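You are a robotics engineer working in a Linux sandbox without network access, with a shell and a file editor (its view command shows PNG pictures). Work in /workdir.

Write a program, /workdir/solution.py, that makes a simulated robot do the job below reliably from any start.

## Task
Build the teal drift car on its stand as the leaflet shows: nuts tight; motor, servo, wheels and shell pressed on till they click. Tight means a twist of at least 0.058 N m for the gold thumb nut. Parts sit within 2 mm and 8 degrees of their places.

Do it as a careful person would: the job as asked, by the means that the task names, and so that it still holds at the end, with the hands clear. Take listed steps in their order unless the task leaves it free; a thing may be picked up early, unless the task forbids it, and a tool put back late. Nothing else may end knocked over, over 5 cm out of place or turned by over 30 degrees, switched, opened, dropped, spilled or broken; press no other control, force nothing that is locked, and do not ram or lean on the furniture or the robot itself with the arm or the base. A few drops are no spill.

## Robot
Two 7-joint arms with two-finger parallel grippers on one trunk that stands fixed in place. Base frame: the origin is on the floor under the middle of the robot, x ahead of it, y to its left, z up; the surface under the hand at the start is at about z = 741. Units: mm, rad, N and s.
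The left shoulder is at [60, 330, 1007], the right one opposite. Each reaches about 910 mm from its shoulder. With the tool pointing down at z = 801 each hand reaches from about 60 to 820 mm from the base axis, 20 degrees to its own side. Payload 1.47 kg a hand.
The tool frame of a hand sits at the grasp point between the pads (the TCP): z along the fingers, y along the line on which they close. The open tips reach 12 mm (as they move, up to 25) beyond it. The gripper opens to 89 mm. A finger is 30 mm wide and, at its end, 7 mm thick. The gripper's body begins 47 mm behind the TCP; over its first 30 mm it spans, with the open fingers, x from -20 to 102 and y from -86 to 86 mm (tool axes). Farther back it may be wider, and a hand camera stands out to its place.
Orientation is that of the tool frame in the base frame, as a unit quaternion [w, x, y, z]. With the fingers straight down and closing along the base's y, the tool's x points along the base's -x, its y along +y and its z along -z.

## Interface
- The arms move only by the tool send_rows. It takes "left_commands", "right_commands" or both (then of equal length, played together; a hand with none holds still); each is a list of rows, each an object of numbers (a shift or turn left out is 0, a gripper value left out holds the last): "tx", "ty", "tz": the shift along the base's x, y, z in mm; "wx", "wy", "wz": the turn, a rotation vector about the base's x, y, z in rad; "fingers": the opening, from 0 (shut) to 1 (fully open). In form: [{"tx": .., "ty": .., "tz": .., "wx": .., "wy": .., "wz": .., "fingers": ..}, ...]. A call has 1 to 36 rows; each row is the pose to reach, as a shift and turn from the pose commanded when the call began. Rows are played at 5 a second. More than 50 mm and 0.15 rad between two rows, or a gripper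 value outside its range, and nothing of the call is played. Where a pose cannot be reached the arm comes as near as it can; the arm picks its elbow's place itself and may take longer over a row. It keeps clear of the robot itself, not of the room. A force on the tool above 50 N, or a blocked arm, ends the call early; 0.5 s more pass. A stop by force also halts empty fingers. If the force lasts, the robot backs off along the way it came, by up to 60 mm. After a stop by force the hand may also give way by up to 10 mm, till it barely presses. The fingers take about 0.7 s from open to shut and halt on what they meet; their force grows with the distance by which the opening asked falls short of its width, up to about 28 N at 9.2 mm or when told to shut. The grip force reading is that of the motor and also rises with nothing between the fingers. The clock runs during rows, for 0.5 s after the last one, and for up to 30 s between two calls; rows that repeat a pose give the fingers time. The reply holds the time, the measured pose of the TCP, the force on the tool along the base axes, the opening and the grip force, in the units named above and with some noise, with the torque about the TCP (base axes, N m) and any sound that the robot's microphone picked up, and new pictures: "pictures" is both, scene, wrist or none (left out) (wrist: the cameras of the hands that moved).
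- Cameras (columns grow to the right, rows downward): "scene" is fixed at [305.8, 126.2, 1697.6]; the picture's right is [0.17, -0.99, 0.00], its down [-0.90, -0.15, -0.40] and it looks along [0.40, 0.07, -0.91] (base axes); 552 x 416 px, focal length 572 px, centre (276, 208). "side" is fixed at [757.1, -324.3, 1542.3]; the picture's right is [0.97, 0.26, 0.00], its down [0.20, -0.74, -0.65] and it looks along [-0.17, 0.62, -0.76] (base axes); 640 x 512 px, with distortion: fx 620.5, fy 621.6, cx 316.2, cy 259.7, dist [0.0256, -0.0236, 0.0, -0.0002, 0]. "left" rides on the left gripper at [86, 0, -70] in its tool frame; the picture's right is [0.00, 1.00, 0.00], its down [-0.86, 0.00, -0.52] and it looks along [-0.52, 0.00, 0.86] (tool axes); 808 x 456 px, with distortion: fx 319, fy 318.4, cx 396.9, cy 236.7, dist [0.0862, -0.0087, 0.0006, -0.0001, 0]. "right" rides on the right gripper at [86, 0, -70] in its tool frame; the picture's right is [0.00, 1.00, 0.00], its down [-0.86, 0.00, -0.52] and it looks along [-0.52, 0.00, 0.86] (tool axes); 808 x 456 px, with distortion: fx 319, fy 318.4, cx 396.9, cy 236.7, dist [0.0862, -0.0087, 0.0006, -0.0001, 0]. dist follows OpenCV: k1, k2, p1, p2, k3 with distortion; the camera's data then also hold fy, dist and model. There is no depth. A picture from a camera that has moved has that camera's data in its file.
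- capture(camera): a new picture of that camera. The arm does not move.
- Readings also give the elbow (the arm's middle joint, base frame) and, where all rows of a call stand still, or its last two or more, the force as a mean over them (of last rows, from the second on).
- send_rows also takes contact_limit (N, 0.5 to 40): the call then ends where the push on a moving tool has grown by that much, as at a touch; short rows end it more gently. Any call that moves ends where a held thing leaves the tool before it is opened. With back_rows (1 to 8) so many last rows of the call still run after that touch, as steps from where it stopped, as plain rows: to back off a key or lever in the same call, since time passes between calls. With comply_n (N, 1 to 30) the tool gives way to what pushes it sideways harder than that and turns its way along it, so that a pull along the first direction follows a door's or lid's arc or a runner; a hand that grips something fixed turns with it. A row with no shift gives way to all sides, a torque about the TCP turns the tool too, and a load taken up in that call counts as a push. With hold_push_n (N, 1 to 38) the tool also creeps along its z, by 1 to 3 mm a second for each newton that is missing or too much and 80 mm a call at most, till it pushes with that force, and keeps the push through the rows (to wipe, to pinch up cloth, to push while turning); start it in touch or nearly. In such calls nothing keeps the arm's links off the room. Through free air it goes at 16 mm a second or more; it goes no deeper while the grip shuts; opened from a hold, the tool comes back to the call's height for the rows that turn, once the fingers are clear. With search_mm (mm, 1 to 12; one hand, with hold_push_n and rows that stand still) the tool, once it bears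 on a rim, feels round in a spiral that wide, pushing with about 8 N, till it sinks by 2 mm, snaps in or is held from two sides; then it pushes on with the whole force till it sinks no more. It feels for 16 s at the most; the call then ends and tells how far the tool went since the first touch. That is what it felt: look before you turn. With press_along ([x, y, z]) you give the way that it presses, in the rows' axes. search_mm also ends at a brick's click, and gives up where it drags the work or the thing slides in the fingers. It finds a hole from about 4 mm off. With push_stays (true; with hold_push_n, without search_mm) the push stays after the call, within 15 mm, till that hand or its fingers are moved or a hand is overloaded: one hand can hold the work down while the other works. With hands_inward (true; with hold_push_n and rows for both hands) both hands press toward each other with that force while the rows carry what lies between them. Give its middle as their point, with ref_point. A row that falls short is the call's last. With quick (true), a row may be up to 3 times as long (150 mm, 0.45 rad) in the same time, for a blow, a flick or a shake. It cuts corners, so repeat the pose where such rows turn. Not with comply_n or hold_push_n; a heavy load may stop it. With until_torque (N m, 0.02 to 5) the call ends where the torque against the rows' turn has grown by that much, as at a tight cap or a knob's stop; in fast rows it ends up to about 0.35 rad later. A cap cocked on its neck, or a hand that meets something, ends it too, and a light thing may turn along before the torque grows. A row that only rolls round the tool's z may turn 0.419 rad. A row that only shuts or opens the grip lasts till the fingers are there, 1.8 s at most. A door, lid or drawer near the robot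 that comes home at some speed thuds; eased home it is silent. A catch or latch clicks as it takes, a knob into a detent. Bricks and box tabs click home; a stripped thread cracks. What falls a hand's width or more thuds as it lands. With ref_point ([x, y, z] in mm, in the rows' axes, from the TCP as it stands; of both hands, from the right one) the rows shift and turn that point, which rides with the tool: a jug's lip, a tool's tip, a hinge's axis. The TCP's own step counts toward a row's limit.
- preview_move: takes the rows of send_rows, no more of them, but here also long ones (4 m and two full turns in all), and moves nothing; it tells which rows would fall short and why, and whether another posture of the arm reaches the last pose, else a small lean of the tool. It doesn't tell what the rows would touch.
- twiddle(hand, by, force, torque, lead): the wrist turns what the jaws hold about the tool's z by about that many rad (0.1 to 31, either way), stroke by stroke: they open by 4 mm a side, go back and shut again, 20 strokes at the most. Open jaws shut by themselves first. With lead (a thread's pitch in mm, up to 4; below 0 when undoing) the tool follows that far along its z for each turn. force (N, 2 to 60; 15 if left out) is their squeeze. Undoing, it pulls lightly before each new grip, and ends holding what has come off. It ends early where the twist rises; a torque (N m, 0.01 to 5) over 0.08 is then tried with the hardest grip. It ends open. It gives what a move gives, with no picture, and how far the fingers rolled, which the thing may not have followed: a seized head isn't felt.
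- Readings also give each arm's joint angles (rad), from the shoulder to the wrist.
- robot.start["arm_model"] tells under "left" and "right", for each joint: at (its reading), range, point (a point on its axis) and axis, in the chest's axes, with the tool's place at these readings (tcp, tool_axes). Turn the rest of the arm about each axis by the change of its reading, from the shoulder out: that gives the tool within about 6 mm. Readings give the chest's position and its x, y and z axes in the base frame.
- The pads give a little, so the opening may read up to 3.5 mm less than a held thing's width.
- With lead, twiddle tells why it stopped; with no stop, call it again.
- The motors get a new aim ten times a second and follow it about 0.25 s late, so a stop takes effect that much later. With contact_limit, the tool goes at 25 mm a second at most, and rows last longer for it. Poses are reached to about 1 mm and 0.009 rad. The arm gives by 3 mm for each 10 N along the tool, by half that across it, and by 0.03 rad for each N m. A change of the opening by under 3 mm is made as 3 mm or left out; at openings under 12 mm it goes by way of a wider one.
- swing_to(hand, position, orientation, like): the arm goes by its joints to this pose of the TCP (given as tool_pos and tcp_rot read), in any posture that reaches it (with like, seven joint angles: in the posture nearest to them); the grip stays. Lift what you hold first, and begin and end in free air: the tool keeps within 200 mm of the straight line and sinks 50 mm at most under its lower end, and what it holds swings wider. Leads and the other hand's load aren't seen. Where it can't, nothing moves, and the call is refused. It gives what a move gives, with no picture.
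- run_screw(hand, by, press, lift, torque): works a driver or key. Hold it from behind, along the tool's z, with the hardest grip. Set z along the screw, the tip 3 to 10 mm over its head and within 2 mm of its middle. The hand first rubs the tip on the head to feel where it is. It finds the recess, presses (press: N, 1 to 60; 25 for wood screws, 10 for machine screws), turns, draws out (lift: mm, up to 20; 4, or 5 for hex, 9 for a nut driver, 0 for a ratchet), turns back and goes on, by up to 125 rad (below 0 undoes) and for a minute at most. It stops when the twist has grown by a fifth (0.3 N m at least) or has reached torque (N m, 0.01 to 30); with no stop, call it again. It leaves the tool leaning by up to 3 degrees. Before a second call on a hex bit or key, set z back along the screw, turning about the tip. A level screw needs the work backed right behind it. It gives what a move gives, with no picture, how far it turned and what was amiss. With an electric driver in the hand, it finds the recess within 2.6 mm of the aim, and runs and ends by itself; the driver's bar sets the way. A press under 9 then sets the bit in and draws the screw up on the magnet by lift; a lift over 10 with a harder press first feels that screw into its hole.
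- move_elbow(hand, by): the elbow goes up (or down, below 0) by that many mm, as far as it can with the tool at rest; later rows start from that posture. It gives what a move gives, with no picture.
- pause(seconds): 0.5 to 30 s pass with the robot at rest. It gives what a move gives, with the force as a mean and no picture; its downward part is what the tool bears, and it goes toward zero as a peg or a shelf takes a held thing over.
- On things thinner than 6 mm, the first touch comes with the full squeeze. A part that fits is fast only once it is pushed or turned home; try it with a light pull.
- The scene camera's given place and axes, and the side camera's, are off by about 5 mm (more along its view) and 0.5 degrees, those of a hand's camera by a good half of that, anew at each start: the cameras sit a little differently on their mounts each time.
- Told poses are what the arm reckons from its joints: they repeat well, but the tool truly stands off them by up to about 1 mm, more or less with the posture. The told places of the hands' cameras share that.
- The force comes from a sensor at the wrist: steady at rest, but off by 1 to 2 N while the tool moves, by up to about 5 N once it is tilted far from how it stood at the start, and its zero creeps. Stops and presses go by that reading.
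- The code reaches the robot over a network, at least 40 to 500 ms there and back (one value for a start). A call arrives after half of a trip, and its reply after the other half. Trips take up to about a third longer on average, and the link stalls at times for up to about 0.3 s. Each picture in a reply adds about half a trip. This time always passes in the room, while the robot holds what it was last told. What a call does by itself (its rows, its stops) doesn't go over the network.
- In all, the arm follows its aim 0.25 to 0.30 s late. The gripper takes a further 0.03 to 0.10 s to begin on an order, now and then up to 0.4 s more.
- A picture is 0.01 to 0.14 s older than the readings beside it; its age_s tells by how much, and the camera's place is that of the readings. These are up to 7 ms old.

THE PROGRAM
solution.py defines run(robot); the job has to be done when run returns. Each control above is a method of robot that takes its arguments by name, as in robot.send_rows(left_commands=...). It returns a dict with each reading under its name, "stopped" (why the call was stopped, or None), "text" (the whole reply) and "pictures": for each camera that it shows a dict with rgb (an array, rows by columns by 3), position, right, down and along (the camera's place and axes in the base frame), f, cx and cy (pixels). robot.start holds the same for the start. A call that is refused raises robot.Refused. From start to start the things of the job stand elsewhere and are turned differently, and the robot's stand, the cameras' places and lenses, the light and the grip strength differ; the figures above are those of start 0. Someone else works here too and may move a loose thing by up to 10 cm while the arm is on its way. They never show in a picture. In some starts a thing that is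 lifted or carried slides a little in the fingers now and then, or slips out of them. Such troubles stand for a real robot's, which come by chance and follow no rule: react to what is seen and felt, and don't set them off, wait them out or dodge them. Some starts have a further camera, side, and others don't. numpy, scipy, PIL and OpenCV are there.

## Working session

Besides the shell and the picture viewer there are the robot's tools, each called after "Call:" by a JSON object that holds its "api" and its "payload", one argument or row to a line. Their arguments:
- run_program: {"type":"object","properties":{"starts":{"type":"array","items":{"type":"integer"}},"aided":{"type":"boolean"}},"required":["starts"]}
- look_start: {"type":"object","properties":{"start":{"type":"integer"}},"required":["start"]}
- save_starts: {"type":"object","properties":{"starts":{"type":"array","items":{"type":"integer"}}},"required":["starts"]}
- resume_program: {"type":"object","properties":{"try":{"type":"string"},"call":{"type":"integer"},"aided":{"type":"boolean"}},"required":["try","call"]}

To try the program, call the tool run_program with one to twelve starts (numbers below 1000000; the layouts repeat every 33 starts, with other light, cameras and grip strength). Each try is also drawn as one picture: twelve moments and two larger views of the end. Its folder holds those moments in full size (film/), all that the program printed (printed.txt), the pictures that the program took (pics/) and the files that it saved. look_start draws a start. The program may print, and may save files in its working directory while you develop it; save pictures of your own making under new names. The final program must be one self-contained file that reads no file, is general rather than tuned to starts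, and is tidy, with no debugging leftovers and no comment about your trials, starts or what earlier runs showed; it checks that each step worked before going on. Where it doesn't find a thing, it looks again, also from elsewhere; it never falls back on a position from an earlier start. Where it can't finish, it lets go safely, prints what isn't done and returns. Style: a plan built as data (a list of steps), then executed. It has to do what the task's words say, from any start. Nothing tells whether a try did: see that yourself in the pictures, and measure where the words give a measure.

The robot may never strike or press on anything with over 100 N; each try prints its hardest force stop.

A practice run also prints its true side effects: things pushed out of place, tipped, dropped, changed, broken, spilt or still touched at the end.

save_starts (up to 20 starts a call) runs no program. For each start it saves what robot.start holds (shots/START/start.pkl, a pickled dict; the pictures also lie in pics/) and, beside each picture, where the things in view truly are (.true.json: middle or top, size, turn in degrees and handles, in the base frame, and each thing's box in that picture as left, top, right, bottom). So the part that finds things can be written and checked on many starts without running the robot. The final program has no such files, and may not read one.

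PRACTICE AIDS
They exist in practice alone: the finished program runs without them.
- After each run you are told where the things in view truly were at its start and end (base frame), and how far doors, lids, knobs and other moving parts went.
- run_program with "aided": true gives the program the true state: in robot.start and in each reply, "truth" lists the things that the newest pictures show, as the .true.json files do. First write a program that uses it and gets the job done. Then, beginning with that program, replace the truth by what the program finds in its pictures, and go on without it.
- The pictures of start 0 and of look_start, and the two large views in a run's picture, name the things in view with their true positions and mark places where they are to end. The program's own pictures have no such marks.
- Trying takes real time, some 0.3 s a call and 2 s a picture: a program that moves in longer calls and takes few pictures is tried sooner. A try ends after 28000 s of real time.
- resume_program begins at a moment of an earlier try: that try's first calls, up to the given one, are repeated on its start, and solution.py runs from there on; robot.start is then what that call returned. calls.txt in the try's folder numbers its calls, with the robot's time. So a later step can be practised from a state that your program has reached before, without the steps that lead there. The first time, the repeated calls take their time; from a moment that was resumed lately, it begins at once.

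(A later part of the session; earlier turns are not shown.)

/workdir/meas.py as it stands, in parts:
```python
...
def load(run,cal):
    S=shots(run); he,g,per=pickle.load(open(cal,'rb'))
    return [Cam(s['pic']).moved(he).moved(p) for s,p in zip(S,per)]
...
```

```bash
cd /workdir && cat dev0.py dev1.py exp.py dv.py ft.py sim.py L.py; cat v/a.txt | tail -20
```

```text
# ---- development layer
import pickle, time, os, sys, traceback
np.set_printoptions(precision=2, suppress=True, linewidth=220)


class Spy:
    def __init__(self, robot):
        self.real, self.log, self.count, self.truth = robot, [], 0, robot.start.get('truth')
        self.start, self.Refused = robot.start, robot.Refused
        self.known = {}

    def __getattr__(self, name):
        def call(**kw):
            reply = getattr(self.real, name)(**kw)
            self.count += 1
            self.log.append((name, kw, {k: v for k, v in reply.items() if k != 'pictures'}))
            if reply.get('truth'):
                self.truth = reply['truth']
            for k, v in reply.items():
                if 'sound' in k or 'heard' in k or 'micro' in k:
                    print('   SOUND', self.count, k, v)
            self.last = reply
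            return reply
        return call

    def save(self):
        pickle.dump(self.log, open('log.pkl', 'wb'))


def truth_things(T):
    K={'controller':CONTROLLER,'battery':BATTERY,'bumper':BUMPER,'deck':DECK,'motor':MOTOR,'servo':SERVO,'nut':NUT,'rack':RACK,'kit wheel':WHEEL,'shell':SHELL}
    out=[];car=None
    for t in T:
        c=np.array(t['centre'],float); yaw=t['yaw']*DEG; z=t['foot_top_z'][0]
        if 'chassis' in t['name']: car=pose((c[0],c[1],z)); continue
        k=next((v for n,v in K.items() if n in t['name']),None)
        if k is None or k is RACK or 'start' in t['name'] or 'rest' in t['name']: continue
        if k in (DECK,SHELL,RACK): yaw+=np.pi/2
        f=pose((c[0],c[1],z),Z*yaw)
        if k is MOTOR: f=f@pose((-2.2,0,0))
        if k is WHEEL: f=pose(c,rot(Z*yaw)@rot(-X*np.pi/2))
        out.append(Thing(k,f))
        if k is DECK: out.append(Thing(REST,shifted(f,-11.05*Z)))
    for sg in (1,-1):
        w=[t for t in out if t.kind is WHEEL and t.frame[1,2]*sg>0]
        if len(w)==2: out.append(Thing(RACK,pose((w[0].frame[:3,3]+w[1].frame[:3,3])/2-16*Z,Z*heading(w[0].frame[:3,0]))))
    return car,out


def true_room(s):
    import glob, json
    T=[]
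    for f in glob.glob(f'/workdir/shots/{s%33}/pics/*.true.json'):
        for t in json.load(open(f))['things']:
            if not any(u['centre']==t['centre'] for u in T): T.append(t)
    CARS={9:(655,125),17:(655,125),18:(655,175),21:(655,125),22:(655,125),24:(655,125),27:(655,125),31:(655,175)}
    car,th=truth_things(T)
    if car is None: car=pose((*CARS[s%33],797))
    room=Room(car); room.things=th
    return room


def start_number():
    return int(os.getcwd().split('start')[-1].split('_')[0])


def fmt(frame):
    return f'{frame[:3,3]} {rotvec(frame)/DEG}'


def keep(view, tag, **extra):
    keep.n = getattr(keep, 'n', 0) + 1
    pickle.dump(dict(rgb=view.rgb, told=view.told, frame=view.frame, tool=view.tool, focal=view.focal, centre=view.centre, dist=view.dist, tag=tag, **extra), open(f'view{keep.n:03d}.pkl', 'wb'))


def state(job):
    kinds = {k.name: k for k in globals().values() if isinstance(k, Kind)}
    th = job.room.things
    return dict(car=job.room.car, level=job.room.level, things=[(t.kind.name, t.frame, t.held, t.fitted) for t in th],
                arms={a.hand: dict(mount=a.mount, calibrated=a.calibrated, bias=a.bias, aim=a.aim, opening=a.opening, zero=a.zero, load=th.index(a.load) if a.load else None) for a in (job.left, job.right)},
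                model=job.robot.start['arm_model'], count=job.robot.count)


def checkpoint(job, tag):
    print('CHECKPOINT', tag, 'call', job.robot.count)
    pickle.dump(state(job), open(f'state_{tag}.pkl', 'wb'))


def restore(robot, path):
    st = pickle.load(open(path, 'rb'))
    robot.start = dict(robot.start, arm_model=st['model']); robot.count = st['count']
    robot.start['chest position'] = [0, 0, 1007]
    job = Job(robot)
    kinds = {k.name: k for k in globals().values() if isinstance(k, Kind)}
    job.room = Room(st['car']); job.room.level = st['level']
    job.room.things = [Thing(kinds[n], f, held=h, fitted=ft) for n, f, h, ft in st['things']]
    for a in (job.left, job.right):
        d = st['arms'][a.hand]
        for k, v in d.items(): setattr(a, k, v)
        a.load = None if d['load'] is None else job.room.things[d['load']]
        a.note(robot.start)
    return job


def spot(x,y=0,z=FLOOR,yaw=-90): return pose((x,y,z),Z*yaw*DEG)
SEATS=[Seat(MOTOR,spot(62.47),3.5),Seat(SERVO,spot(-32.07),3.5),Seat(CONTROLLER,spot(12.9),3.5),Seat(BATTERY,spot(-5.6),3.5),Seat(BUMPER,spot(-67.55),11),
 Seat(DECK,spot(np.mean(STUDS),0,SHOULDER,0),10,offsets=(0,),short=6)]+[Seat(NUT,spot(x,0,15.2),8.2,pitches=(0,),offsets=(0,)) for x in STUDS]+\
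 [Seat(WHEEL,pose((x,s*26,AXLE_Z),-s*X*np.pi/2),6,s*Y,tuple(range(-130,131,10)),(0,-4,4,-8,8,-10,10)) for s in (1,-1) for x in AXLES]+[Seat(SHELL,spot(-.6,0,9.5,0),8,offsets=(0,-8,8))]


def dev_take(job, thing, st, squeeze=10):
    arm = st.arm
    arm.grip(st.opening)
    job.travel(arm, st.path[-1], st.joints)
    thing.frame = st.frame
    v = arm.look(); f, share = job.refit_lying(thing, v)
    print(' hover fit', step_between(thing.frame, f), share); thing.frame = f; keep(v, 'hover', kind=thing.kind.name, at=f)
    path = thing.frame @ inv(st.frame) @ st.path
    arm.move(path[2], path[1])
    v = arm.look(); f, share = job.refit_lying(thing, v, 1)
    print(' near fit', step_between(thing.frame, f), share); thing.frame = f; keep(v, 'near', kind=thing.kind.name, at=f)
    path = thing.frame @ inv(st.frame) @ st.path
    arm.tare()
    arm.move(path[0], speed=20, contact_limit=4)
    print(' down', arm.stopped, step_between(path[0], arm.tool), arm.force)
    arm.grip(st.grip.width - squeeze)
    print(' closed', arm.width, 'of', st.grip.width, job.robot.last[arm.hand + '_grip_force'], arm.force)
    v = arm.look(); f, share = job.refit_lying(thing, v, 2)
    print(' gripped fit', step_between(thing.frame, f), share); thing.frame = f; keep(v, 'gripped', kind=thing.kind.name, at=f)
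    thing.held, arm.load = inv(v.tool) @ f, thing
    print(' held vs plan', step_between(np.eye(4), thing.held @ st.grasp), fmt(thing.held))
    arm.move(*path[1:], speed=60)
    v = arm.look(); h, share = job.refit_held(thing, v, (1, 0.3, 1, 0.5, 2, 0.5))
    print(' lifted fit', step_between(np.eye(4), h @ inv(thing.held)), h[:3,3]-thing.held[:3,3], share, arm.width); keep(v, 'lifted', kind=thing.kind.name, at=v.tool @ h)


def dev_hover(job, arm, thing, seat, grasp, width):
    st = seat_stances(arm, job.room, thing, seat, grasp[None], np.zeros(1), width)[0]
    local = inv(job.room.car) @ st.frame
    local[:3, 3] -= seat.out * seat.short
    job.travel(arm, st.path[-1], st.joints)
    way = seat.way(job.room.car)
    car = job.room.car
    for k in (1, 1):
        v = arm.look(); h, share = job.refit_held(thing, v, (1, 0.3, 1, 0.5, 2, 0.5))
        car, cs = job.refit_car(v)
        print(' seat held', h[:3,3]-thing.held[:3,3], step_between(thing.held, h)[3:], share, 'car', step_between(job.room.car, car), cs); keep(v, 'seat', kind=thing.kind.name, at=v.tool @ h, car=car)
        goal = car @ local @ inv(thing.held)
        arm.move(shifted(goal, way[k]), speed=40)
    return car, local, goal


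def dev_press(job, thing, seat, point, most=32):
    arm = job.left
    arm.grip(0)
    tip = tip_depth(0)
    poses = np.array([pose(np.array(point) + Z * (tip - 0.5), rot(Z * yaw * DEG) @ FINGERS_DOWN) @ pose((off, 0, 0)) for yaw in range(0, 360, 15) for off in (0, -3, 3, -6, 6)])
    st = stances(arm, job.room, thing, thing.frame[None], poses, np.tile([0, .2, .2, .5, .5], 24), hand_spans(0, 0), np.array([5, 12, 25])[:, None] * Z)[0]
    print(' press stance', fmt(st.grasp), st.cost)
    job.travel(arm, st.path[-1], st.joints)
    arm.look()
    arm.move(st.path[1]); arm.tare()
    arm.move(shifted(st.path[0], -Z), speed=8, contact_limit=3)
    base = arm.tool
    def show(tag): print('  ', tag, 'tip off', arm.tool[:3, 3] - st.path[0][:3, 3] - 0.5 * Z, 'F', arm.force, 'aim', arm.aim[:3, 3] - arm.tool[:3, 3], rotvec(arm.tool @ inv(base)) * 100, arm.stopped and 'stop')
    show('touch')
    for push in [3] + list(range(8, most + 1, 4)) + [3]:
        arm.lean(-Z * push, base); show(f'push {push}')
    arm.move(base, st.path[-1], speed=30)


def dev_result(job, thing):
    v = job.left.look(); f, share = fit_edges([v], thing.kind.shape, thing.frame, (1, 1, 1, 2, 2, 2), job.screens(v, thing))
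    car, cs = job.refit_car(v)
    print(' result', fmt(inv(car) @ f), share, cs); keep(v, 'result', kind=thing.kind.name, at=f, car=car)


def dev_seat(job, seat, pushes=(3, 6), thing=None, release=True):
    arm = job.left
    thing = thing or next(t for t in job.room.things if t.kind is seat.kind and not t.fitted and (seat.kind is not WHEEL or t.frame[1, 2] * seat.out[1] > 0))
    print('==', thing.kind.name)
    P, C = fitting_grasps(arm, job.room, thing, seat)
    st = take_stances(arm, job.room, thing, seat.kind.grips[0], P, C)[0]
    dev_take(job, thing, st)
    car, local, goal = dev_hover(job, arm, thing, seat, st.grasp, st.grip.width)
    checkpoint(job, f'over{SEATS.index(seat)}')
    def show(tag):
        print('  ', tag, 'part off seat', (inv(car) @ arm.tool @ thing.held)[:3, 3] - local[:3, 3], 'F', arm.force, 'w', arm.width, arm.stopped and 'stop')
    arm.tare(); show('over')
    arm.move(shifted(goal, seat.out * (seat.short or -2)), speed=8, contact_limit=3); show('touch')
    for push in pushes:
        arm.lean(-seat.out * push, goal); show(f'push {push}')
    v = arm.look(); keep(v, 'pressed', kind=thing.kind.name, at=v.tool @ thing.held, car=car)
    if pushes: arm.lean(0 * Z, goal); show('eased')
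    if release:
        arm.grip(st.grip.width + 5)
        thing.frame, thing.held, thing.fitted, arm.load = job.room.car @ local, None, True, None
        arm.move(shifted(arm.aim, Z * 35), speed=40)
        dev_result(job, thing)
    return thing


SEATS = [type('S', (Seat,), {'__eq__': lambda a, b: a is b})(**s.__dict__) for s in SEATS]

def run(robot):
    robot = Spy(robot)
    try:
        job = Job(robot)
        car, share = find_car(View(robot.start['pictures']['scene']))
        print('car', fmt(car), share)
        job.room = Room(pose((*car[:2, 3], 797)))
        job.go(job.right, PARKED)
        views = []
        for tool in SURVEY + CAR_VIEWS:
            job.go(job.left, shifted(tool, job.room.car[:3, 3]))
            views.append(job.left.look())
        mount, level, count = calibrate(views, job.room.level)
        for v in views:
            v.frame = v.told @ mount; keep(v, 'survey', level=level, car=job.room.car, width=job.left.width)
        print('mount', step_between(np.eye(4), mount), level, count, robot.count, job.left.text[:15])
    except Exception:
        traceback.print_exc(file=sys.stdout)
    robot.save()
exec(open('L.py').read())
KINDS={k.name:k for k in list(globals().values()) if isinstance(k,Kind)}
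def rdir(run): return _g.glob(f'/workdir/runs/{run:03d}_*')[0] if isinstance(run,int) else run
def loadv(f):
    d=pickle.load(open(f,'rb')); v=View.__new__(View); v.__dict__.update(d); v.size=np.array(v.rgb.shape[1::-1]); v.cache={}; v.screens=[]; v.file=f; return v
def kept(run): return [loadv(f) for f in sorted(_g.glob(rdir(run)+'/view*.pkl'))]
def over(v,items,sc=3,pad=14,g=0.7,around=None,dots=True):
    L=[]
    for sh,T in items:
        idx,o=sh.seen_edges(apply(inv(T),v.eye)); P=apply(T,sh.points[idx]); m=v.shows(P); L.append((v.project(P)[m],o[m]))
    px=L[0][0] if around is None else v.project(around)
    if len(px)==0: return np.zeros((10,10,3),np.uint8)
    lo=np.maximum(px.min(0)-pad,0).astype(int); hi=np.minimum(px.max(0)+pad,v.size).astype(int)
    im=cv2.resize(gam(v.rgb[lo[1]:hi[1],lo[0]:hi[0],::-1],g),None,fx=sc,fy=sc,interpolation=cv2.INTER_CUBIC)
    for k,(px,oo) in enumerate(L if dots else []):
        for p,o in zip(px,oo): cv2.circle(im,tuple((((p-lo+.5)*sc-.5)*16).astype(int)),10,((0,255,0) if o else (0,255,255)) if k==0 else (255,0,255),-1,cv2.LINE_AA,4)
    return im
def sheet(V,cols=4,sc=3,pad=14,out='v/m.png',car=False,dots=True):
    mont([over(v,[(KINDS[v.kind].shape,v.at)]+([(CHASSIS.shape,v.car)] if car and hasattr(v,'car') else []),sc,pad,dots=dots) for v in V],cols,out,labels=[v.file[-7:-4]+' '+v.tag for v in V])
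def log(run): return pickle.load(open(rdir(run)+'/log.pkl','rb'))
exec(open('dv.py').read()); exec(open('dev1.py').read())
def survey_of(d):
    V=[v for v in kept(d) if v.tag=='survey'][:6]
    fingers=Shape([block(*span,'black') for span in hand_spans(88.8,88.8)[:10]],spacing=50)
    for v in V: v.screens=[(fingers,v.tool)]
    room=Room(V[0].car); level=V[0].level
    car=shifted(room.car,Z*(level-room.level))
    car,_=find_car(V,car[:3,3],30,1)
    room.car,sh=fit_edges(V[-2:],CHASSIS.shape,car,(1,1,1,.5,.5,1),reaches=(2,1.5,1.2)); room.level=level
    return V,room,sh
if __name__=='__main__':
  for d in sys.argv[1:]:
    s=int(d.split('start')[-1]); V,room,sh=survey_of(d); tr=true_room(s)
    print(d,room.car[:3,3],f'{sh:.2f}',tr.car[:2,3])
    for kind,n in ((SHELL,1),(DECK,1),(RACK,2),(BATTERY,1),(BUMPER,1),(CONTROLLER,1),(SERVO,1),(MOTOR,1),(NUT,2)):
        t0=time.time(); F=find_lying(room,kind,V,9); out=[]
        for k,(sc,th) in enumerate(F):
            e=min((kind.apart(th.frame,t.frame) for t in tr.things if t.kind is kind),default=(-1,0))
            out.append(f'{sc:.2f}:{e[0]:.1f}/{e[1]/DEG:.0f}'+('!!' if k<n and (e[0]>2.5 or e[1]>.1) else ''))
        room.things+=[th for _,th in F[:n]]
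        print(f'{kind.name[:4]}[{time.time()-t0:.1f}s]',*out,'MISSING'*(len(F)<n),end='| ')
    print()
exec(open('L.py').read()); exec(open('dev1.py').read().split('def start_number')[0])
def setup(s):
    class R: start=pickle.load(open(f'/workdir/shots/{s}/start.pkl','rb'))
    return true_room(s),Arm(R,'left'),Arm(R,'right')
def spot(x,y=0,z=FLOOR,yaw=-90): return pose((x,y,z),Z*yaw*DEG)
SEATS=[Seat(MOTOR,spot(62.47),3.5,2.5),Seat(SERVO,spot(-32.07),3.5,2.5),Seat(CONTROLLER,spot(12.9),3.5,2),Seat(BATTERY,spot(-5.6),3.5,2),Seat(BUMPER,spot(-67.55),11,5),
 Seat(DECK,spot(np.mean(STUDS),0,SHOULDER,0),10,7.3,6,grips=2,pitches=range(-35,36,5),offsets=range(-8,9,2))]+[Seat(NUT,spot(x,0,15.2),8.2,6.2,pitches=(0,),offsets=(0,)) for x in STUDS]+\
 [Seat(WHEEL,pose((x,s*26,AXLE_Z),-s*X*np.pi/2),6,3.7,0,s*Y,1,tuple(range(-130,131,10)),(0,-4,4,-8,8,-10,10)) for s in (1,-1) for x in AXLES]+[Seat(SHELL,spot(-2.1,0,4,0),14,14,offsets=(0,-8,8))]
def describe(arm,take,thing,seat,room):
    g=take.grasp; grip=take.grip; loc=(grip.face.mean(0)-g[:3,3])@g[:3,:3]
    til=lambda T:np.degrees(np.arccos(-T[2,2]))
    return f"{take.cost:.1f}(ax{grip.axis} o{-loc[0]:.0f} d{tip_depth(grip.width)-loc[2]:.1f} t{til(take.path[0]):.0f})"
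if __name__=='__main__':
  for s in map(int,sys.argv[1:]):
    room,L,Rr=setup(s); print('start',s,end=': '); t00=time.time()
    for seat in SEATS:
        c=[t for t in room.things if t.kind is seat.kind and not t.fitted]
        if not c: print('missing',seat.kind.name,end=' '); continue
        tk=direct_takes(L,room,c,seat); th=tk[0].thing if tk else c[0]
        if not tk or tk[0].cost>4.3: print(seat.kind.name[:5],th.frame[:2,3].round(),describe(L,tk[0],th,seat,room) if tk else 'NONE',end=' ')
        if not tk or tk[0].cost>4.3:
            t0=time.time(); r=relocation([L,Rr],room,th,UPRIGHT)
            if r is None: print('NO RELOCATION',end=' ')
            else:
                th.frame=r[1].frame; tk=direct_takes(L,room,[th],seat)
                print('->',r[0].arm.hand[0],describe(L,r[0],th,seat,room),r[1].frame[:2,3].round(),f'{r[1].cost:.1f}',f'then {tk[0].cost:.1f}' if tk else 'THEN NONE',f'{time.time()-t0:.0f}s',end=' | ')
        th.frame=room.car@seat.frame; th.fitted=True
    print(f'[{time.time()-t00:.0f}s]',flush=True)
import glob as _g, time, pickle, sys
for _f in sorted(_g.glob('/workdir/src/*.py')): exec(compile(open(_f).read(),_f,'exec'))
from util import shots, bgr, gam, mont
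np.set_printoptions(precision=2,suppress=True,linewidth=200)
start 0: speed [696. 243.] NONE -> l 1.3(ax1 o-0 d2.0 t0) [565. -85.] 2.9 then 2.1 5s | batte [754. 169.] NONE NO RELOCATION [31s]
start 1: bumpe [585. 174.] 4.9(ax0 o9 d0.0 t10) -> l 3.2(ax1 o-10 d2.0 t0) [535. 225.] 3.7 then 1.6 5s | nut [800. 168.] NONE -> l 2.0(ax0 o-0 d2.0 t10) [520. 195.] 3.0 then 1.1 24s | [53s]
start 2: [22s]
start 3: nut [761. 159.] NONE -> l 1.6(ax0 o-10 d4.5 t0) [685. 240.] 2.5 then 1.3 20s | nut [793. 112.] NONE -> l 2.2(ax0 o-0 d2.0 t10) [685. 240.] 3.3 then 1.3 25s | [73s]
start 4: servo [649. 169.] NONE -> l 3.3(ax0 o10 d1.0 t0) [ 505. -135.] 4.4 then 2.3 7s | speed [519. 103.] 4.9(ax0 o3 d0.0 t10) -> l 1.3(ax1 o-0 d2.0 t0) [ 505. -135.] 2.3 then 2.1 3s | bumpe [566. 147.] NONE -> l 2.6(ax1 o10 d1.0 t0) [460. 150.] 4.1 then 2.0 7s | [46s]
start 5: motor [754. 230.] NONE -> l 1.5(ax1 o5 d3.0 t0) [626.  -8.] 2.4 then 1.8 6s | speed [659. 481.] 5.0(ax0 o-9 d0.0 t20) -> l 2.9(ax0 o0 d0.0 t10) [625. -10.] 4.4 then 2.1 4s | bumpe [796. 214.] NONE -> l 5.6(ax1 o10 d0.0 t10) [610. -25.] 8.3 then 1.4 7s | nut [896. 296.] NONE -> l 3.8(ax0 o10 d1.0 t40) [685. 350.] 5.9 then 1.0 22s | [70s]
start 6: batte [672.  47.] NONE -> l 1.7(ax1 o-0 d2.0 t0) [565. -90.] 2.2 then 2.3 6s | nut [805. 231.] NONE -> l 1.9(ax0 o-0 d2.0 t10) [505. 195.] 3.0 then 1.1 24s | shell [ 785. -140.] NONE -> r 3.2(ax1 o-0 d7.0 t11) [ 430. -135.] 5.1 then 0.1 7s | [64s]
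start 7: [29s]
start 8: bumpe [617.  64.] NONE -> l 1.7(ax1 o-0 d2.0 t0) [550.  15.] 2.1 then 1.4 6s | nut [743. 128.] NONE -> l 2.8(ax0 o5 d1.0 t0) [580.  15.] 3.3 then 1.0 27s | [61s]
start 9: nut [772.  61.] NONE -> l 1.9(ax0 o-0 d2.0 t10) [505. 120.] 3.0 then 1.0 22s | [51s]
start 10: servo [558. 120.] NONE -> l 2.0(ax1 o-0 d3.0 t0) [505. 120.] 2.2 then 2.3 5s | speed [742. 143.] 4.9(ax0 o9 d0.0 t0) -> l 4.4(ax0 o10 d0.0 t0) [505. 165.] 5.1 then 2.1 6s | bumpe [726.  45.] NONE -> l 2.5(ax1 o-0 d0.0 t10) [520. -15.] 3.5 then 1.4 6s | nut [755. 105.] NONE -> l 1.7(ax0 o10 d3.0 t10) [520.  60.] 2.6 then 1.0 28s | [81s]
start 11: motor [782. -94.] 5.1(ax0 o9 d3.0 t40) -> l 2.1(ax0 o10 d4.5 t40) [520. 182.] 5.3 then 1.2 8s | speed [758.  61.] NONE -> l 2.1(ax1 o-0 d0.0 t10) [505. 165.] 3.1 then 2.1 8s | nut [ 721. -175.] NONE -> r 2.3(ax0 o-0 d4.5 t0) [ 505. -105.] 3.0 then 1.0 19s | [71s]
start 12: motor [851. -13.] NONE -> l 3.3(ax0 o10 d4.5 t50) [580.  42.] 6.2 then 1.8 8s | servo [854. 232.] NONE -> l 2.9(ax0 o-0 d-1.0 t20) [580.  40.] 4.4 then 2.3 6s | batte [629. 184.] NONE -> l 1.7(ax1 o-0 d2.0 t0) [565.  40.] 2.2 then 2.3 6s | nut [803. 311.] NONE -> l 1.6(ax0 o-0 d2.0 t10) [565.  55.] 2.8 then 1.0 25s | shell [678. -98.] NONE NO RELOCATION [80s]
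start 13: nut [819. 128.] NONE -> l 2.2(ax0 o10 d3.0 t20) [595.  -0.] 3.5 then 1.0 25s | shell [ 710. -125.] NONE -> r 1.5(ax1 o-0 d13.0 t0) [ 550. -105.] 1.9 then 0.0 8s | [71s]
start 14: servo [800.  99.] NONE -> l 2.5(ax0 o-10 d2.0 t20) [580. -75.] 3.9 then 2.3 9s | nut [777. 217.] NONE -> l 1.8(ax0 o-0 d2.0 t10) [505. 180.] 2.9 then 1.0 27s | nut [677. -98.] NONE -> l 1.6(ax0 o-0 d2.0 t10) [580. -75.] 2.2 then 1.0 18s | shell [ 756. -134.] NONE -> r 2.2(ax1 o-0 d10.0 t4) [ 430. -135.] 4.1 then 0.5 5s | [87s]
start 15: servo [812. 123.] NONE -> l 2.8(ax1 o5 d0.0 t20) [505. 120.] 4.2 then 2.3 6s | speed [743. 428.] NONE -> l 2.9(ax1 o0 d0.0 t10) [520. 180.] 4.3 then 2.2 4s | nut [726. -11.] NONE -> l 1.6(ax0 o-0 d2.0 t10) [520. -15.] 2.5 then 1.0 21s | nut [752.  34.] NONE -> l 1.6(ax0 o-0 d2.0 t10) [520.  -0.] 2.5 then 1.0 19s | wheel [664. -61.] NONE NO RELOCATION [93s]
```

View /workdir/start0/pics/000_side.png

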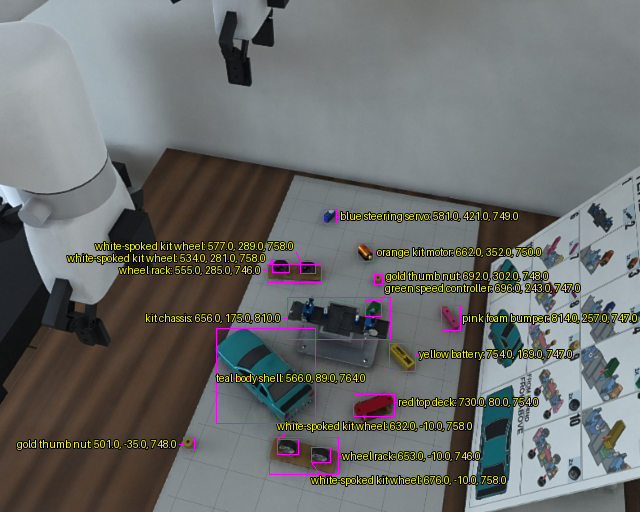

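```bash
cd /workdir && ps aux | grep python | head; ls runs; cat runs/015_start2/printed.txt | head -120; python3 - <<'E'
import json
d=json.load(open('shots/0/pics/000_scene.true.json'))
for t in d['things']: print(t)
E
```

```text
agent     4744  0.0  0.0   4320  2672 ?        S    09:18   0:00 grep python
003_start0
004_start1
005_start9
006_start9
007_start27
008_start9
009_start9
010_start9
011_start9
012_start10
013_start43
014_start2
015_start2
016_start43
017_start0
017_start1
017_start10
017_start11
017_start2
017_start3
017_start4
017_start5
017_start6
017_start7
017_start8
017_start9
== battery
 hover fit [-0.26 -0.58 -0.08 -0.    0.01 -0.63] 0.9733333333333334
 near fit [ 0.32  0.01  0.05 -0.02  0.   -0.08] 0.6933333333333334
 down None [ 0.23 -0.12 -0.26 -0.01  0.02 -0.01] [0.2 0.2 0.2]
 closed 42.8 of 42.7 24.8 [0.  0.3 0.1]
 gripped fit [ 0.21 -0.32 -0.02 -0.01 -0.01 -0.36] 0.6266666666666667
 held vs plan [-0.1   0.32 -0.12  0.21  0.04  0.21] [-0.09  0.26 28.87] [-127.07 -127.34   -0.11]
 lifted fit [-2.16  0.13  2.21 -0.07  2.33  0.04] [-1.49  0.15  2.21] 0.896 42.8
 seat held [-1.06 -0.43  1.95] [3.28 0.17 0.23] 0.864 car [ 0.61  0.47  0.2   0.08 -0.06 -0.07] 0.7072243346007605
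 seat held [-0.32 -0.04  0.53] [0.11 0.07 0.14] 0.8 car [ 0.35  0.54  0.1   0.14 -0.   -0.11] 0.6766528925619835
CHECKPOINT over3 call 140
   over part off seat [-0.04 -0.2   5.83] F [0. 0. 0.] w 42.8 None
   touch part off seat [-0.04 -0.19  2.83] F [-0.5  0.1  0.2] w 42.8 stop
   push 3 part off seat [-0.82  0.24  0.73] F [ 0.2 -0.6 -0.3] w 42.8 None
   push 3 part off seat [-1.13 -0.13 -0.26] F [0.7 0.6 2.3] w 42.8 None
   push 6 part off seat [-1.27 -0.23 -0.26] F [-0.8  0.1  6.3] w 42.8 None
   eased part off seat [-0.8   0.24  0.12] F [-0.4 -0.4  1. ] w 42.8 None
 result [-5.12  0.39  2.86] [  0.35  -0.81 -89.95] 0.9215686274509803 0.7100175746924429
CHECKPOINT done3 call 149
== bumper
 hover fit [ 0.2  -0.43 -0.03 -0.01 -0.01 -0.09] 0.7922077922077922
 near fit [ 0.02  0.02 -0.01  0.02 -0.02 -0.47] 0.7922077922077922
 down None [ 0.02  0.18  0.63 -0.21  0.25  0.44] [ 0.   0.3 -0.1]
 closed 42.0 of 41.9 25.7 [0.2 0.2 0.1]
 gripped fit [ 1.81 -2.63  0.11  0.   -0.04 -5.82] 0.717391304347826
 held vs plan [-2.29  0.91 -0.32  1.01 -0.26  5.35] [ 1.49  0.84 27.43] [-118.63 -125.26   10.18]
 lifted fit [ 0.39 -0.33 -0.72  0.02  1.18 -0.07] [ 0.71 -0.34 -0.74] 0.6615384615384615 42.0
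 seat held [ 0.4  -0.34 -0.29] [ 0.17 -0.08  0.  ] 0.6692307692307692 car [ 0.38  0.27  0.34  0.01  0.11 -0.49] 0.691717791411043
 seat held [ 0.49 -0.32 -0.36] [ 0.98 -0.01  0.02] 0.6923076923076923 car [ 0.18  0.34 -0.01  0.07 -0.09 -0.32] 0.6430868167202572
CHECKPOINT over4 call 166
   over part off seat [ 0.04  0.06 13.72] F [0. 0. 0.] w 42.0 None
   touch part off seat [-0.02 -0.03  9.52] F [ 0.  -0.1  0.4] w 42.0 stop
   push 3 part off seat [-0.2  -0.02  9.09] F [-1.3  0.2  2.6] w 42.0 None
   push 3 part off seat [-1.8  -0.29  7.91] F [-0.4 -1.   2.3] w 42.0 None
   push 6 part off seat [-2.02 -0.44  7.63] F [-2.5 -0.1  6.1] w 42.0 None
   eased part off seat [-1.48 -0.92  8.15] F [-0.2  0.1  0.3] w 42.0 None
 result [-67.84   0.02   1.24] [  0.13  -0.23 -89.99] 0.9057971014492754 0.7160068846815835
CHECKPOINT done4 call 175
== top deck
 hover fit [ 0.44  0.14 -0.01  0.05 -0.02 -0.87] 0.9226519337016574
 near fit [-0.15  0.74  0.11 -0.14 -0.02  0.04] 0.9281767955801105
 down None [-0.06 -0.44  0.14  0.31  0.02  0.34] [ 0.1  0.1 -0.1]
 closed 56.3 of 56.16 27.3 [0.2 0.1 0. ]
 gripped fit [ 0.19 -0.27  0.22 -0.11  0.   -1.07] 0.9069767441860465
 held vs plan [ 0.31  0.33 -0.48 -0.05 -0.21  0.63] [ 0.27  0.34 18.63] [126.81 127.6    0.1 ]
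 lifted fit [ 0.1   0.01 -0.32 -0.01  0.5  -0.04] [ 0.2   0.01 -0.32] 0.8875739644970414 56.3
 seat held [ 0.01  0.09 -0.12] [ 0.5  -0.06  0.05] 0.8698224852071006 car [ 0.16  0.51  0.03 -0.05  0.03  0.06] 0.7258536585365853
 seat held [ 0.03  0.1  -0.08] [-0.2  -0.04  0.05] 0.8816568047337278 car [0.57 0.68 0.07 0.02 0.05 0.06] 0.695201037613489
CHECKPOINT over5 call 192
   over part off seat [ 0.46 -0.09 12.15] F [0. 0. 0.] w 56.3 None
   touch part off seat [ 0.2  -0.07  6.05] F [-0.1  0.2  0.7] w 56.3 None
 result [ 4.36  0.39 14.4 ] [-0.14 -0.02  0.19] 0.711764705882353 0.6962879640044994
CHECKPOINT done5 call 197
== nut
 hover fit [ 0.49  0.27 -0.04  0.   -0.    0.  ] 0.972972972972973
 near fit [-0.23  0.31 -0.07  0.    0.01 -0.  ] 0.9864864864864865
 down None [ 0.56 -0.02  0.24 -0.17  0.11  0.14] [ 0.   0.  -0.1]
 closed 12.9 of 12.8 23.2 [-0.2  0.1 -0.1]
 gripped fit [ 0.5  -0.1  -0.01 -0.   -0.01  0.  ] 0.9180327868852459
 held vs plan [-0.43  0.23 -0.06  0.12 -0.03 -0.31] [-0.44  0.2  29.05] [-127.45 -127.06   -0.1 ]
 lifted fit [ 0.03  0.02  0.    0.   -0.04 -0.  ] [0.02 0.02 0.  ] 0.34782608695652173 3.6
 seat held [-0.02  0.02 -0.03] [-0.03  0.01 -0.  ] 0.2608695652173913 car [ 0.7   0.3   0.35 -0.01  0.01  0.04] 0.6825053995680346
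 seat held [0.43 0.03 0.41] [-0.28  0.01 -0.  ] 0.43478260869565216 car [ 0.38  0.23  0.38  0.   -0.02  0.09] 0.7163120567375887
CHECKPOINT over6 call 212
   over part off seat [-0.09  0.53 10.85] F [0. 0. 0.] w 3.6 None
   touch part off seat [ 0.16  0.24 -2.25] F [-0.1  0.1  0. ] w 3.6 None
   push 2 part off seat [-0.74 -0.16 -3.06] F [0.3 0.  0. ] w 3.6 None
   push 2 part off seat [-0.76 -0.22 -3.55] F [ 0.4 -0.2  2.9] w 3.6 None
   eased part off seat [-0.32 -0.21 -3.46] F [-0.2 -1.4 -1.2] w 3.6 None
CHECKPOINT nut_on call 217
twiddle [-18.73   0.2   41.66] j7 1.827 0.682 [0.1 0.  0. ] [0.07 0.03 0.  ] 12.9 | None | ['fingers rolled: 1.1', 'strokes: 2'] 270.4
   nut at [-19.05  -0.03  12.66] 0.17647058823529413
twiddle [-19.63   1.32  41.54] j7 0.682 -2.25 [-0.1  0.  -0.1] [ 0.06 -0.02  0.01] 12.9 | None | ['fingers rolled: 6.301', 'strokes: 3'] 291.8
   nut at [-19.06  -0.    13.12] 0.11764705882352941
twiddle [-18.89   1.17  41.83] j7 -2.25 -1.761 [0.  0.2 0.1] [0.03 0.01 0.01] 12.9 | None | ['fingers rolled: 12.008', 'strokes: 5'] 341.7
   nut at [-19.07   0.01  12.67] 0.14285714285714285
twiddle [-18.41   1.3   42.18] j7 -1.761 -1.267 [0.  0.1 0.2] [0.05 0.01 0.01] 12.9 | None | ['fingers rolled: 12.008', 'strokes: 5'] 391.6
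   nut at [-19.02  -0.    13.25] 0.12121212121212122
twiddle [-18.41  -0.14  42.  ] j7 -1.267 -0.757 [ 0.2 -0.1  0.2] [0.08 0.04 0.  ] 12.9 | None | ['fingers rolled: 12.008', 'strokes: 6'] 441.7
   nut at [-19.08  -0.01  12.87] 0.09859154929577464
twiddle [-18.72   1.32  41.92] j7 -0.757 -0.243 [0.3 0.  0.3] [0.07 0.05 0.  ] 12.9 | None | ['fingers rolled: 12.008', 'strokes: 6'] 490.3
   nut at [-19.1   -0.08  12.55] 0.08823529411764706
twiddle [-20.1    0.98  42.02] j7 -0.243 -2.604 [0.3 0.  0.1] [0.06 0.06 0.  ] 12.9 | None | ['fingers rolled: 12.008', 'strokes: 5'] 532.9
   nut at [-19.06   0.01  13.02] 0.07894736842105263
twiddle [-18.85   0.44  42.23] j7 -2.604 -2.084 [0.  0.1 0.4] [0.05 0.01 0.  ] 12.9 | None | ['fingers rolled: 12.008', 'strokes: 5'] 581.2
   nut at [-19.08   0.02  12.93] 0.12195121951219512
{'name': 'green speed controller', 'centre': [696.0, 243.0, 747.0], 'size': [26.0, 15.0, 11.0], 'yaw': 74.0, 'tilt': 0, 'foot_top_z': [742.0, 753.0], 'box': [237, 208, 253, 222]}
{'name': 'yellow battery', 'centre': [754.0, 169.0, 747.0], 'size': [43.0, 15.0, 11.0], 'yaw': -38.0, 'tilt': 0, 'foot_top_z': [742.0, 753.0], 'box': [284, 182, 301, 195]}
{'name': 'pink foam bumper', 'centre': [814.0, 257.0, 747.0], 'size': [42.0, 10.0, 10.0], 'yaw': 127.0, 'tilt': 0, 'foot_top_z': [742.0, 752.0], 'box': [239, 150, 260, 164]}
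{'name': 'red top deck', 'centre': [730.0, 80.0, 754.0], 'size': [16.0, 56.0, 2.0], 'yaw': -54.0, 'tilt': 0, 'foot_top_z': [753.0, 755.0], 'box': [326, 196, 348, 225]}
{'name': 'orange kit motor', 'centre': [662.0, 352.0, 750.0], 'size': [28.0, 15.0, 16.0], 'yaw': -43.0, 'tilt': 0, 'foot_top_z': [742.0, 758.0], 'box': [173, 216, 189, 231]}
{'name': 'blue steering servo', 'centre': [581.0, 421.0, 749.0], 'size': [23.0, 11.0, 14.0], 'yaw': 67.0, 'tilt': 0, 'foot_top_z': [742.0, 756.0], 'box': [130, 255, 139, 265]}
{'name': 'gold thumb nut', 'centre': [692.0, 302.0, 748.0], 'size': [13.0, 13.0, 12.0], 'yaw': 158.0, 'tilt': 0, 'foot_top_z': [742.0, 754.0], 'box': [209, 207, 216, 215]}
{'name': 'gold thumb nut', 'centre': [501.0, -35.0, 748.0], 'size': [13.0, 13.0, 12.0], 'yaw': 90.0, 'tilt': 0, 'foot_top_z': [742.0, 754.0], 'box': [384, 344, 393, 353]}
{'name': 'white-spoked kit wheel', 'centre': [534.0, 281.0, 758.0], 'size': [25.0, 25.0, 9.0], 'yaw': 11.0, 'tilt': 90, 'foot_top_z': [745.0, 772.0], 'box': [200, 288, 207, 303]}
{'name': 'white-spoked kit wheel', 'centre': [577.0, 289.0, 758.0], 'size': [25.0, 25.0, 9.0], 'yaw': 11.0, 'tilt': 90, 'foot_top_z': [745.0, 772.0], 'box': [201, 263, 208, 278]}
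{'name': 'white-spoked kit wheel', 'centre': [632.0, -10.0, 758.0], 'size': [25.0, 25.0, 9.0], 'yaw': -179.0, 'tilt': 90, 'foot_top_z': [745.0, 772.0], 'box': [378, 261, 386, 276]}
{'name': 'white-spoked kit wheel', 'centre': [676.0, -10.0, 758.0], 'size': [25.0, 25.0, 9.0], 'yaw': -179.0, 'tilt': 90, 'foot_top_z': [745.0, 772.0], 'box': [380, 238, 388, 252]}
{'name': 'teal body shell', 'centre': [566.0, 89.0, 764.0], 'size': [62.0, 156.0, 44.0], 'yaw': -121.0, 'tilt': 0, 'foot_top_z': [742.0, 786.0], 'box': [277, 251, 361, 342]}
{'name': 'wheel rack', 'centre': [653.0, -10.0, 746.0], 'size': [30.0, 88.0, 9.0], 'yaw': -89.0, 'tilt': 0, 'foot_top_z': [742.0, 751.0], 'box': [371, 235, 392, 285]}
{'name': 'wheel rack', 'centre': [555.0, 285.0, 746.0], 'size': [30.0, 88.0, 9.0], 'yaw': -79.0, 'tilt': 0, 'foot_top_z': [742.0, 751.0], 'box': [195, 261, 214, 311]}
{'name': 'kit chassis', 'centre': [656.0, 175.0, 810.0], 'size': [50.0, 145.0, 26.0], 'yaw': -90.0, 'tilt': 0, 'foot_top_z': [797.0, 823.0], 'box': [260, 191, 295, 273]}
```

```bash
cd /workdir && kill 4477; cat runs/016_start43/printed.txt | cut -c1-200 | head -110; sed -n 1,60p runs/013_start43/printed.txt | grep -A14 "press stance" | head -40
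```

```text
CHECKPOINT survey call 13
== wheel
 hover fit [ 0.23  0.02 -0.62 -0.02 -0.   -0.  ] 0.5777777777777777
 near fit [ 0.08  0.03  0.25 -0.02 -0.    0.  ] 0.5555555555555556
 down None [-0.18  0.61  0.   -0.19 -0.37  0.38] [0.  0.3 0. ]
 closed 24.8 of 25.0 24.7 [-0.1  0.3  0. ]
 gripped fit [ 0.86 -0.02 -1.11  0.03  0.   -0.  ] 0.8082191780821918
 held vs plan [-0.96  0.09  0.57  0.11  0.41 -0.28] [-4.88  0.08 21.23] [69.57 69.31 69.1 ]
 lifted fit [-1.09 -0.    1.01 -0.   -0.87  0.01] [-1.27 -0.    0.96] 1.0 24.8
 seat held [-1.41  0.01  0.47] [-0.32  0.02  0.  ] 0.9871794871794872 car [ 0.32 -0.08 -0.06  0.06  0.05  0.14] 0.7104337631887456
 seat held [-0.81  0.04 -0.25] [ 0.1   0.07 -0.  ] 0.9230769230769231 car [-0.18 -0.05 -0.15  0.07 -0.04  0.13] 0.6611195158850227
CHECKPOINT over9 call 30
   over part off seat [-0.17  8.25  0.91] F [0. 0. 0.] w 24.8 None
   touch part off seat [-0.33  3.85  0.31] F [0.2 1.2 0.2] w 24.8 stop
   push 3 part off seat [-0.01  3.67  0.45] F [-1.   3.3  0.3] w 24.8 None
   push 6 part off seat [0.2  3.42 1.42] F [0.1 5.1 0.3] w 24.8 None
   push 9 part off seat [0.22 3.24 1.49] F [0.5 8.8 0.6] w 24.8 None
   push 12 part off seat [0.26 3.13 1.94] F [-0.1 10.5 -0.2] w 24.8 None
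   push 15 part off seat [0.03 3.25 2.31] F [ 1.2 14.6  0.4] w 24.8 None
   push 18 part off seat [0.17 1.99 2.82] F [-0.6 16.6  0.9] w 24.8 None
   push 21 part off seat [ 0.47 -1.87  4.14] F [ 0.6 17.3  0.8] w 24.8 None
   eased part off seat [ 0.35 -1.83  4.96] F [1.  2.3 0.4] w 24.8 None
 result [44.28 26.04  9.18] [-89.9   -0.08   0.2 ] 0.4777777777777778 0.6919339164237124
CHECKPOINT done9 call 43
== wheel
 hover fit [ 0.34 -0.02  1.69 -0.01 -0.   -0.  ] 0.5888888888888889
 near fit [ 0.35 -0.04 -0.99  0.   -0.    0.  ] 0.6111111111111112
 down None [ 0.07  0.42  0.15 -0.    0.01 -0.03] [ 0.4 -0.2  0.1]
 closed 24.8 of 25.0 25.2 [ 0.4 -0.3  0.2]
 gripped fit [ 0.21 -0.01  0.45  0.03  0.    0.  ] 0.6582278481012658
 held vs plan [-0.49  0.12 -0.14 -0.06  0.01  0.09] [ 7.51  0.13 22.  ] [-69.28 -69.3   69.35]
 lifted fit [-1.    0.    1.11 -0.   -2.19  0.03] [-1.49  0.01  1.27] 1.0 24.8
 seat held [-1.47  0.01  1.29] [-2.18 -0.05  0.01] 1.0 car [-0.    0.21 -0.3   0.02 -0.09 -0.88] 0.7294617563739377
 seat held [-1.51  0.01  1.3 ] [-2.35 -0.05  0.  ] 0.9102564102564102 car [-0.26  0.1  -0.35  0.08 -0.09 -0.86] 0.7239747634069401
CHECKPOINT over11 call 60
   over part off seat [-0.04 -8.23 -0.32] F [0. 0. 0.] w 24.8 None
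   touch part off seat [-0.09 -0.03  0.95] F [ 0.4 -1.1 -0.1] w 24.8 stop
   push 3 part off seat [0.28 0.15 0.84] F [-0.5 -2.5  0.1] w 24.8 None
   push 6 part off seat [0.34 0.22 0.73] F [ 0.  -5.1  0.6] w 24.8 None
   push 9 part off seat [0.16 0.71 1.07] F [ 0.1 -8.8  0.2] w 24.8 None
   push 12 part off seat [0.2  0.95 1.14] F [ -1.  -10.5   0.3] w 24.8 None
   push 15 part off seat [0.31 1.21 1.66] F [ -1.2 -14.5   0.3] w 24.8 None
   SOUND 67 heard snap
   push 18 part off seat [0.07 1.61 1.56] F [ -0.9 -16.8   0.7] w 24.8 None
   push 21 part off seat [0.36 1.92 1.73] F [  0.2 -20.1   0.3] w 24.8 None
   eased part off seat [1.15 1.83 2.54] F [-0.8 -2.4  0.4] w 24.8 None
 result [ 45.4  -26.43   8.69] [88.36  0.77  0.83] 0.7333333333333333 0.742772424017791
CHECKPOINT done11 call 73
== shell
 hover fit [-0.62  0.57 -1.21 -0.   -0.11 -0.57] 0.9652777777777778
 near fit [-0.23 -0.06 -0.19  0.01  0.18 -0.07] 0.9787234042553191
 down None [-0.38 -0.32  0.55  0.19  0.07  0.08] [ 0.   0.4 -0.3]
 closed 56.0 of 59.0 21.5 [-0.2  0.3  0.4]
 gripped fit [ 0.1   0.01  0.11 -0.02 -0.07  0.07] 0.6542553191489362
 held vs plan [ 0.32 -0.12  0.35 -0.24  0.11 -0.1 ] [ 0.35 -0.06 25.62] [179.86  -0.09  -0.1 ]
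 lifted fit [-0.03 -0.01 -0.18  0.   -0.35  0.02] [-0.12 -0.01 -0.18] 0.6648936170212766 56.0
 seat held [ 0.26  0.07 -0.81] [ 0.05  0.91 -0.29] 0.6595744680851063 car [-0.27  0.    0.01 -0.   -0.   -0.02] 0.32608695652173914
 seat held [ 0.4   0.26 -1.35] [ 0.19  0.45 -0.29] 0.9787234042553191 car [0. 0. 0. 0. 0. 0.] 0.0
CHECKPOINT over12 call 90
   over part off seat [ 0.01 -0.17 10.97] F [0. 0. 0.] w 61.6 None
   touch part off seat [-0.25 -0.16 -2.14] F [ 0.   0.  -0.1] w 61.6 None
   push 3 part off seat [-0.71  0.2  -4.94] F [-0.5 -0.2 -0.1] w 61.6 None
   push 6 part off seat [-1.61  0.5  -6.33] F [-0.6  0.1  4. ] w 61.6 None
   push 9 part off seat [-1.75  0.45 -6.43] F [1.2 0.1 8.2] w 61.6 None
   push 12 part off seat [-1.65  0.5  -6.63] F [ 0.1 -0.4 11.8] w 61.6 None
   SOUND 96 heard snap
   push 15 part off seat [-1.66  0.45 -7.73] F [-0.8  0.7 13.4] w 61.6 None
   push 18 part off seat [-1.6   0.5  -7.73] F [-0.5 -0.4 17.7] w 61.6 None
   eased part off seat [-2.43  0.2  -7.73] F [ 0.1 -0.1  2.2] w 61.6 None
 result [-3.4  -0.26  4.24] [-0.14  1.39 -0.23] 0.9078947368421053 0.0
 press stance [ 0.    6.   39.88] [127.28 127.28   0.  ] 1.1458436175839388
   touch tip off [ 0.29 -0.19  1.79] F [-0.2  0.   0.8] aim [0. 0. 0.] [0. 0. 0.] stop
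   push 3 tip off [ 0.59 -0.29  1.69] F [-0.7  0.2  2.6] aim [-0.91  0.23 -1.97] [-0.  -0.4 -0. ] None
   push 8 tip off [ 0.59 -0.19  1.59] F [ 0.1 -0.2  7.5] aim [-2.46  0.6  -7.03] [-0.  -0.4 -0. ] None
   push 12 tip off [ 0.69 -0.29  1.39] F [ 0.3  0.7 11.3] aim [ -3.66   0.88 -10.93] [0.  0.6 0. ] None
   SOUND 48 heard snap
   push 16 tip off [-0.21  0.01  0.29] F [ 0.2 -0.2 15. ] aim [ -3.67   1.62 -14.13] [-0.2  0.4  0. ] None
   push 20 tip off [0.09 0.01 0.19] F [-0.5  0.4 20.6] aim [ -5.16   1.86 -18.56] [-0.4  0.   0. ] None
   push 24 tip off [-0.01 -0.09  0.09] F [ 1.7 -0.6 22.8] aim [ -6.02   2.49 -21.74] [ 0.4 -0.2 -0. ] None
   push 28 tip off [ 0.19 -0.09 -0.01] F [-0.9  0.6 27.4] aim [ -6.96   2.66 -25.96] [0.  0.4 0. ] None
   push 32 tip off [ 0.09 -0.19 -0.01] F [ 0.2 -0.1 32.8] aim [ -8.22   3.49 -30.46] [ 0.2 -0.  -0. ] None
   push 3 tip off [-0.11  0.01  0.49] F [-0.8  0.2  4.5] aim [-0.63  0.95 -3.48] [-0.  -0.6 -0. ] None
 result [62.97  0.09  2.58] [ -0.41  -0.23 -90.14] 0.6666666666666666 0.592
CHECKPOINT done0 call 55
== servobash: kill: (4477) - No such process
```

```bash
cd /workdir && cat util.py mont.py; python3 - <<'E'
import pickle
L=pickle.load(open('/workdir/runs/015_start2/log.pkl','rb'))
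for n,kw,r in L:
    if n=='twiddle': print(kw); print(r['text'][:1200]); break
for n,kw,r in L:
    if r.get('stopped'): print(n, r['stopped'][:200])
print([k for k in L[1][2]])
E
```

```text
import pickle,glob,cv2,numpy as np
from mont import mont
def shots(run):
    d=glob.glob(f'/workdir/runs/{run:03d}_*')[0]
    return [pickle.load(open(f,'rb')) for f in sorted(glob.glob(d+'/shot*.pkl'),key=lambda f:int(f.split('shot')[-1][:-4]))]
def bgr(s): return np.ascontiguousarray((s['pic']['rgb'] if 'pic' in s else s['rgb'])[:,:,::-1])
def gam(im,g=0.6): return (255*(im/255.)**g).astype(np.uint8)
import sys, cv2, numpy as np
def mont(files, cols, out, scale=1.0, labels=None):
    ims=[cv2.imread(f) if isinstance(f,str) else f for f in files]
    ims=[cv2.resize(i,None,fx=scale,fy=scale,interpolation=cv2.INTER_AREA if scale<1 else cv2.INTER_CUBIC) for i in ims]
    h=max(i.shape[0] for i in ims); w=max(i.shape[1] for i in ims)
    rows=(len(ims)+cols-1)//cols
    M=np.zeros((rows*h,cols*w,3),np.uint8)
    for k,i in enumerate(ims):
        r,c=divmod(k,cols); M[r*h:r*h+i.shape[0],c*w:c*w+i.shape[1]]=i
        if labels: cv2.putText(M,str(labels[k]),(c*w+4,r*h+16),0,0.55,(0,255,255),1,cv2.LINE_AA)
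    cv2.imwrite(out,M)
{'hand': 'left', 'by': 1.1, 'force': 15, 'torque': 0.075, 'lead': 0.7}
time_s: 270.4
left_tool_pos: [636.9, 176.2, 838.4]
left_tcp_rot: [0.002, 0.981, 0.193, -0.001]
left_wrist_force: [0.2, -0.4, 0.0]
left_mean force: [0.16, -0.21, 0.15]
left_ft_torque: [0.07, 0.03, 0.0]
left_gripper_width: 12.9
left_grip_force: 0.0
left_joint angles: [0.185, 0.56, 0.091, 1.651, -0.056, 0.932, 0.682]
left_elbow: [256.0, 289.1, 1226.9]
right_tool_pos: [399.5, -399.7, 1000.1]
right_tcp_rot: [0.0, 1.0, 0.0, 0.001]
right_wrist_force: [-0.2, -0.5, -0.1]
right_mean force: [-0.12, -0.54, -0.11]
right_ft_torque: [0.06, -0.02, 0.01]
right_gripper_width: 88.8
right_grip_force: 0.1
right_joint angles: [-0.166, -0.442, -0.031, 2.37, -0.014, 1.211, -0.188]
right_elbow: [-16.8, -318.9, 1293.9]
chest position: [0.0, 0.1, 1006.9]
chest axes: [[1.0, 0.0, 0.0], [0.0, 1.0, 0.0], [0.0, 0.0, 1.0]]
fingers rolled: 1.1
strokes: 2
send_rows stopped in row 5 (left hand): the force on the tool changed by as much as was asked; the commanded pose now lies on the row's line, as far along as the tool got
send_rows stopped in row 5 (left hand): the force on the tool changed by as much as was asked; the commanded pose now lies on the row's line, as far along as the tool got
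send_rows stopped in row 6 (left hand): the held thing left the tool; the commanded pose is now the measured one
['stopped', 'text', 'time_s', 'left_tool_pos', 'left_tcp_rot', 'left_wrist_force', 'left_ft_torque', 'left_gripper_width', 'left_grip_force', 'left_joint angles', 'left_elbow', 'right_tool_pos', 'right_tcp_rot', 'right_wrist_force', 'right_ft_torque', 'right_gripper_width', 'right_grip_force', 'right_joint angles', 'right_elbow', 'chest position', 'chest axes', 'truth']
```

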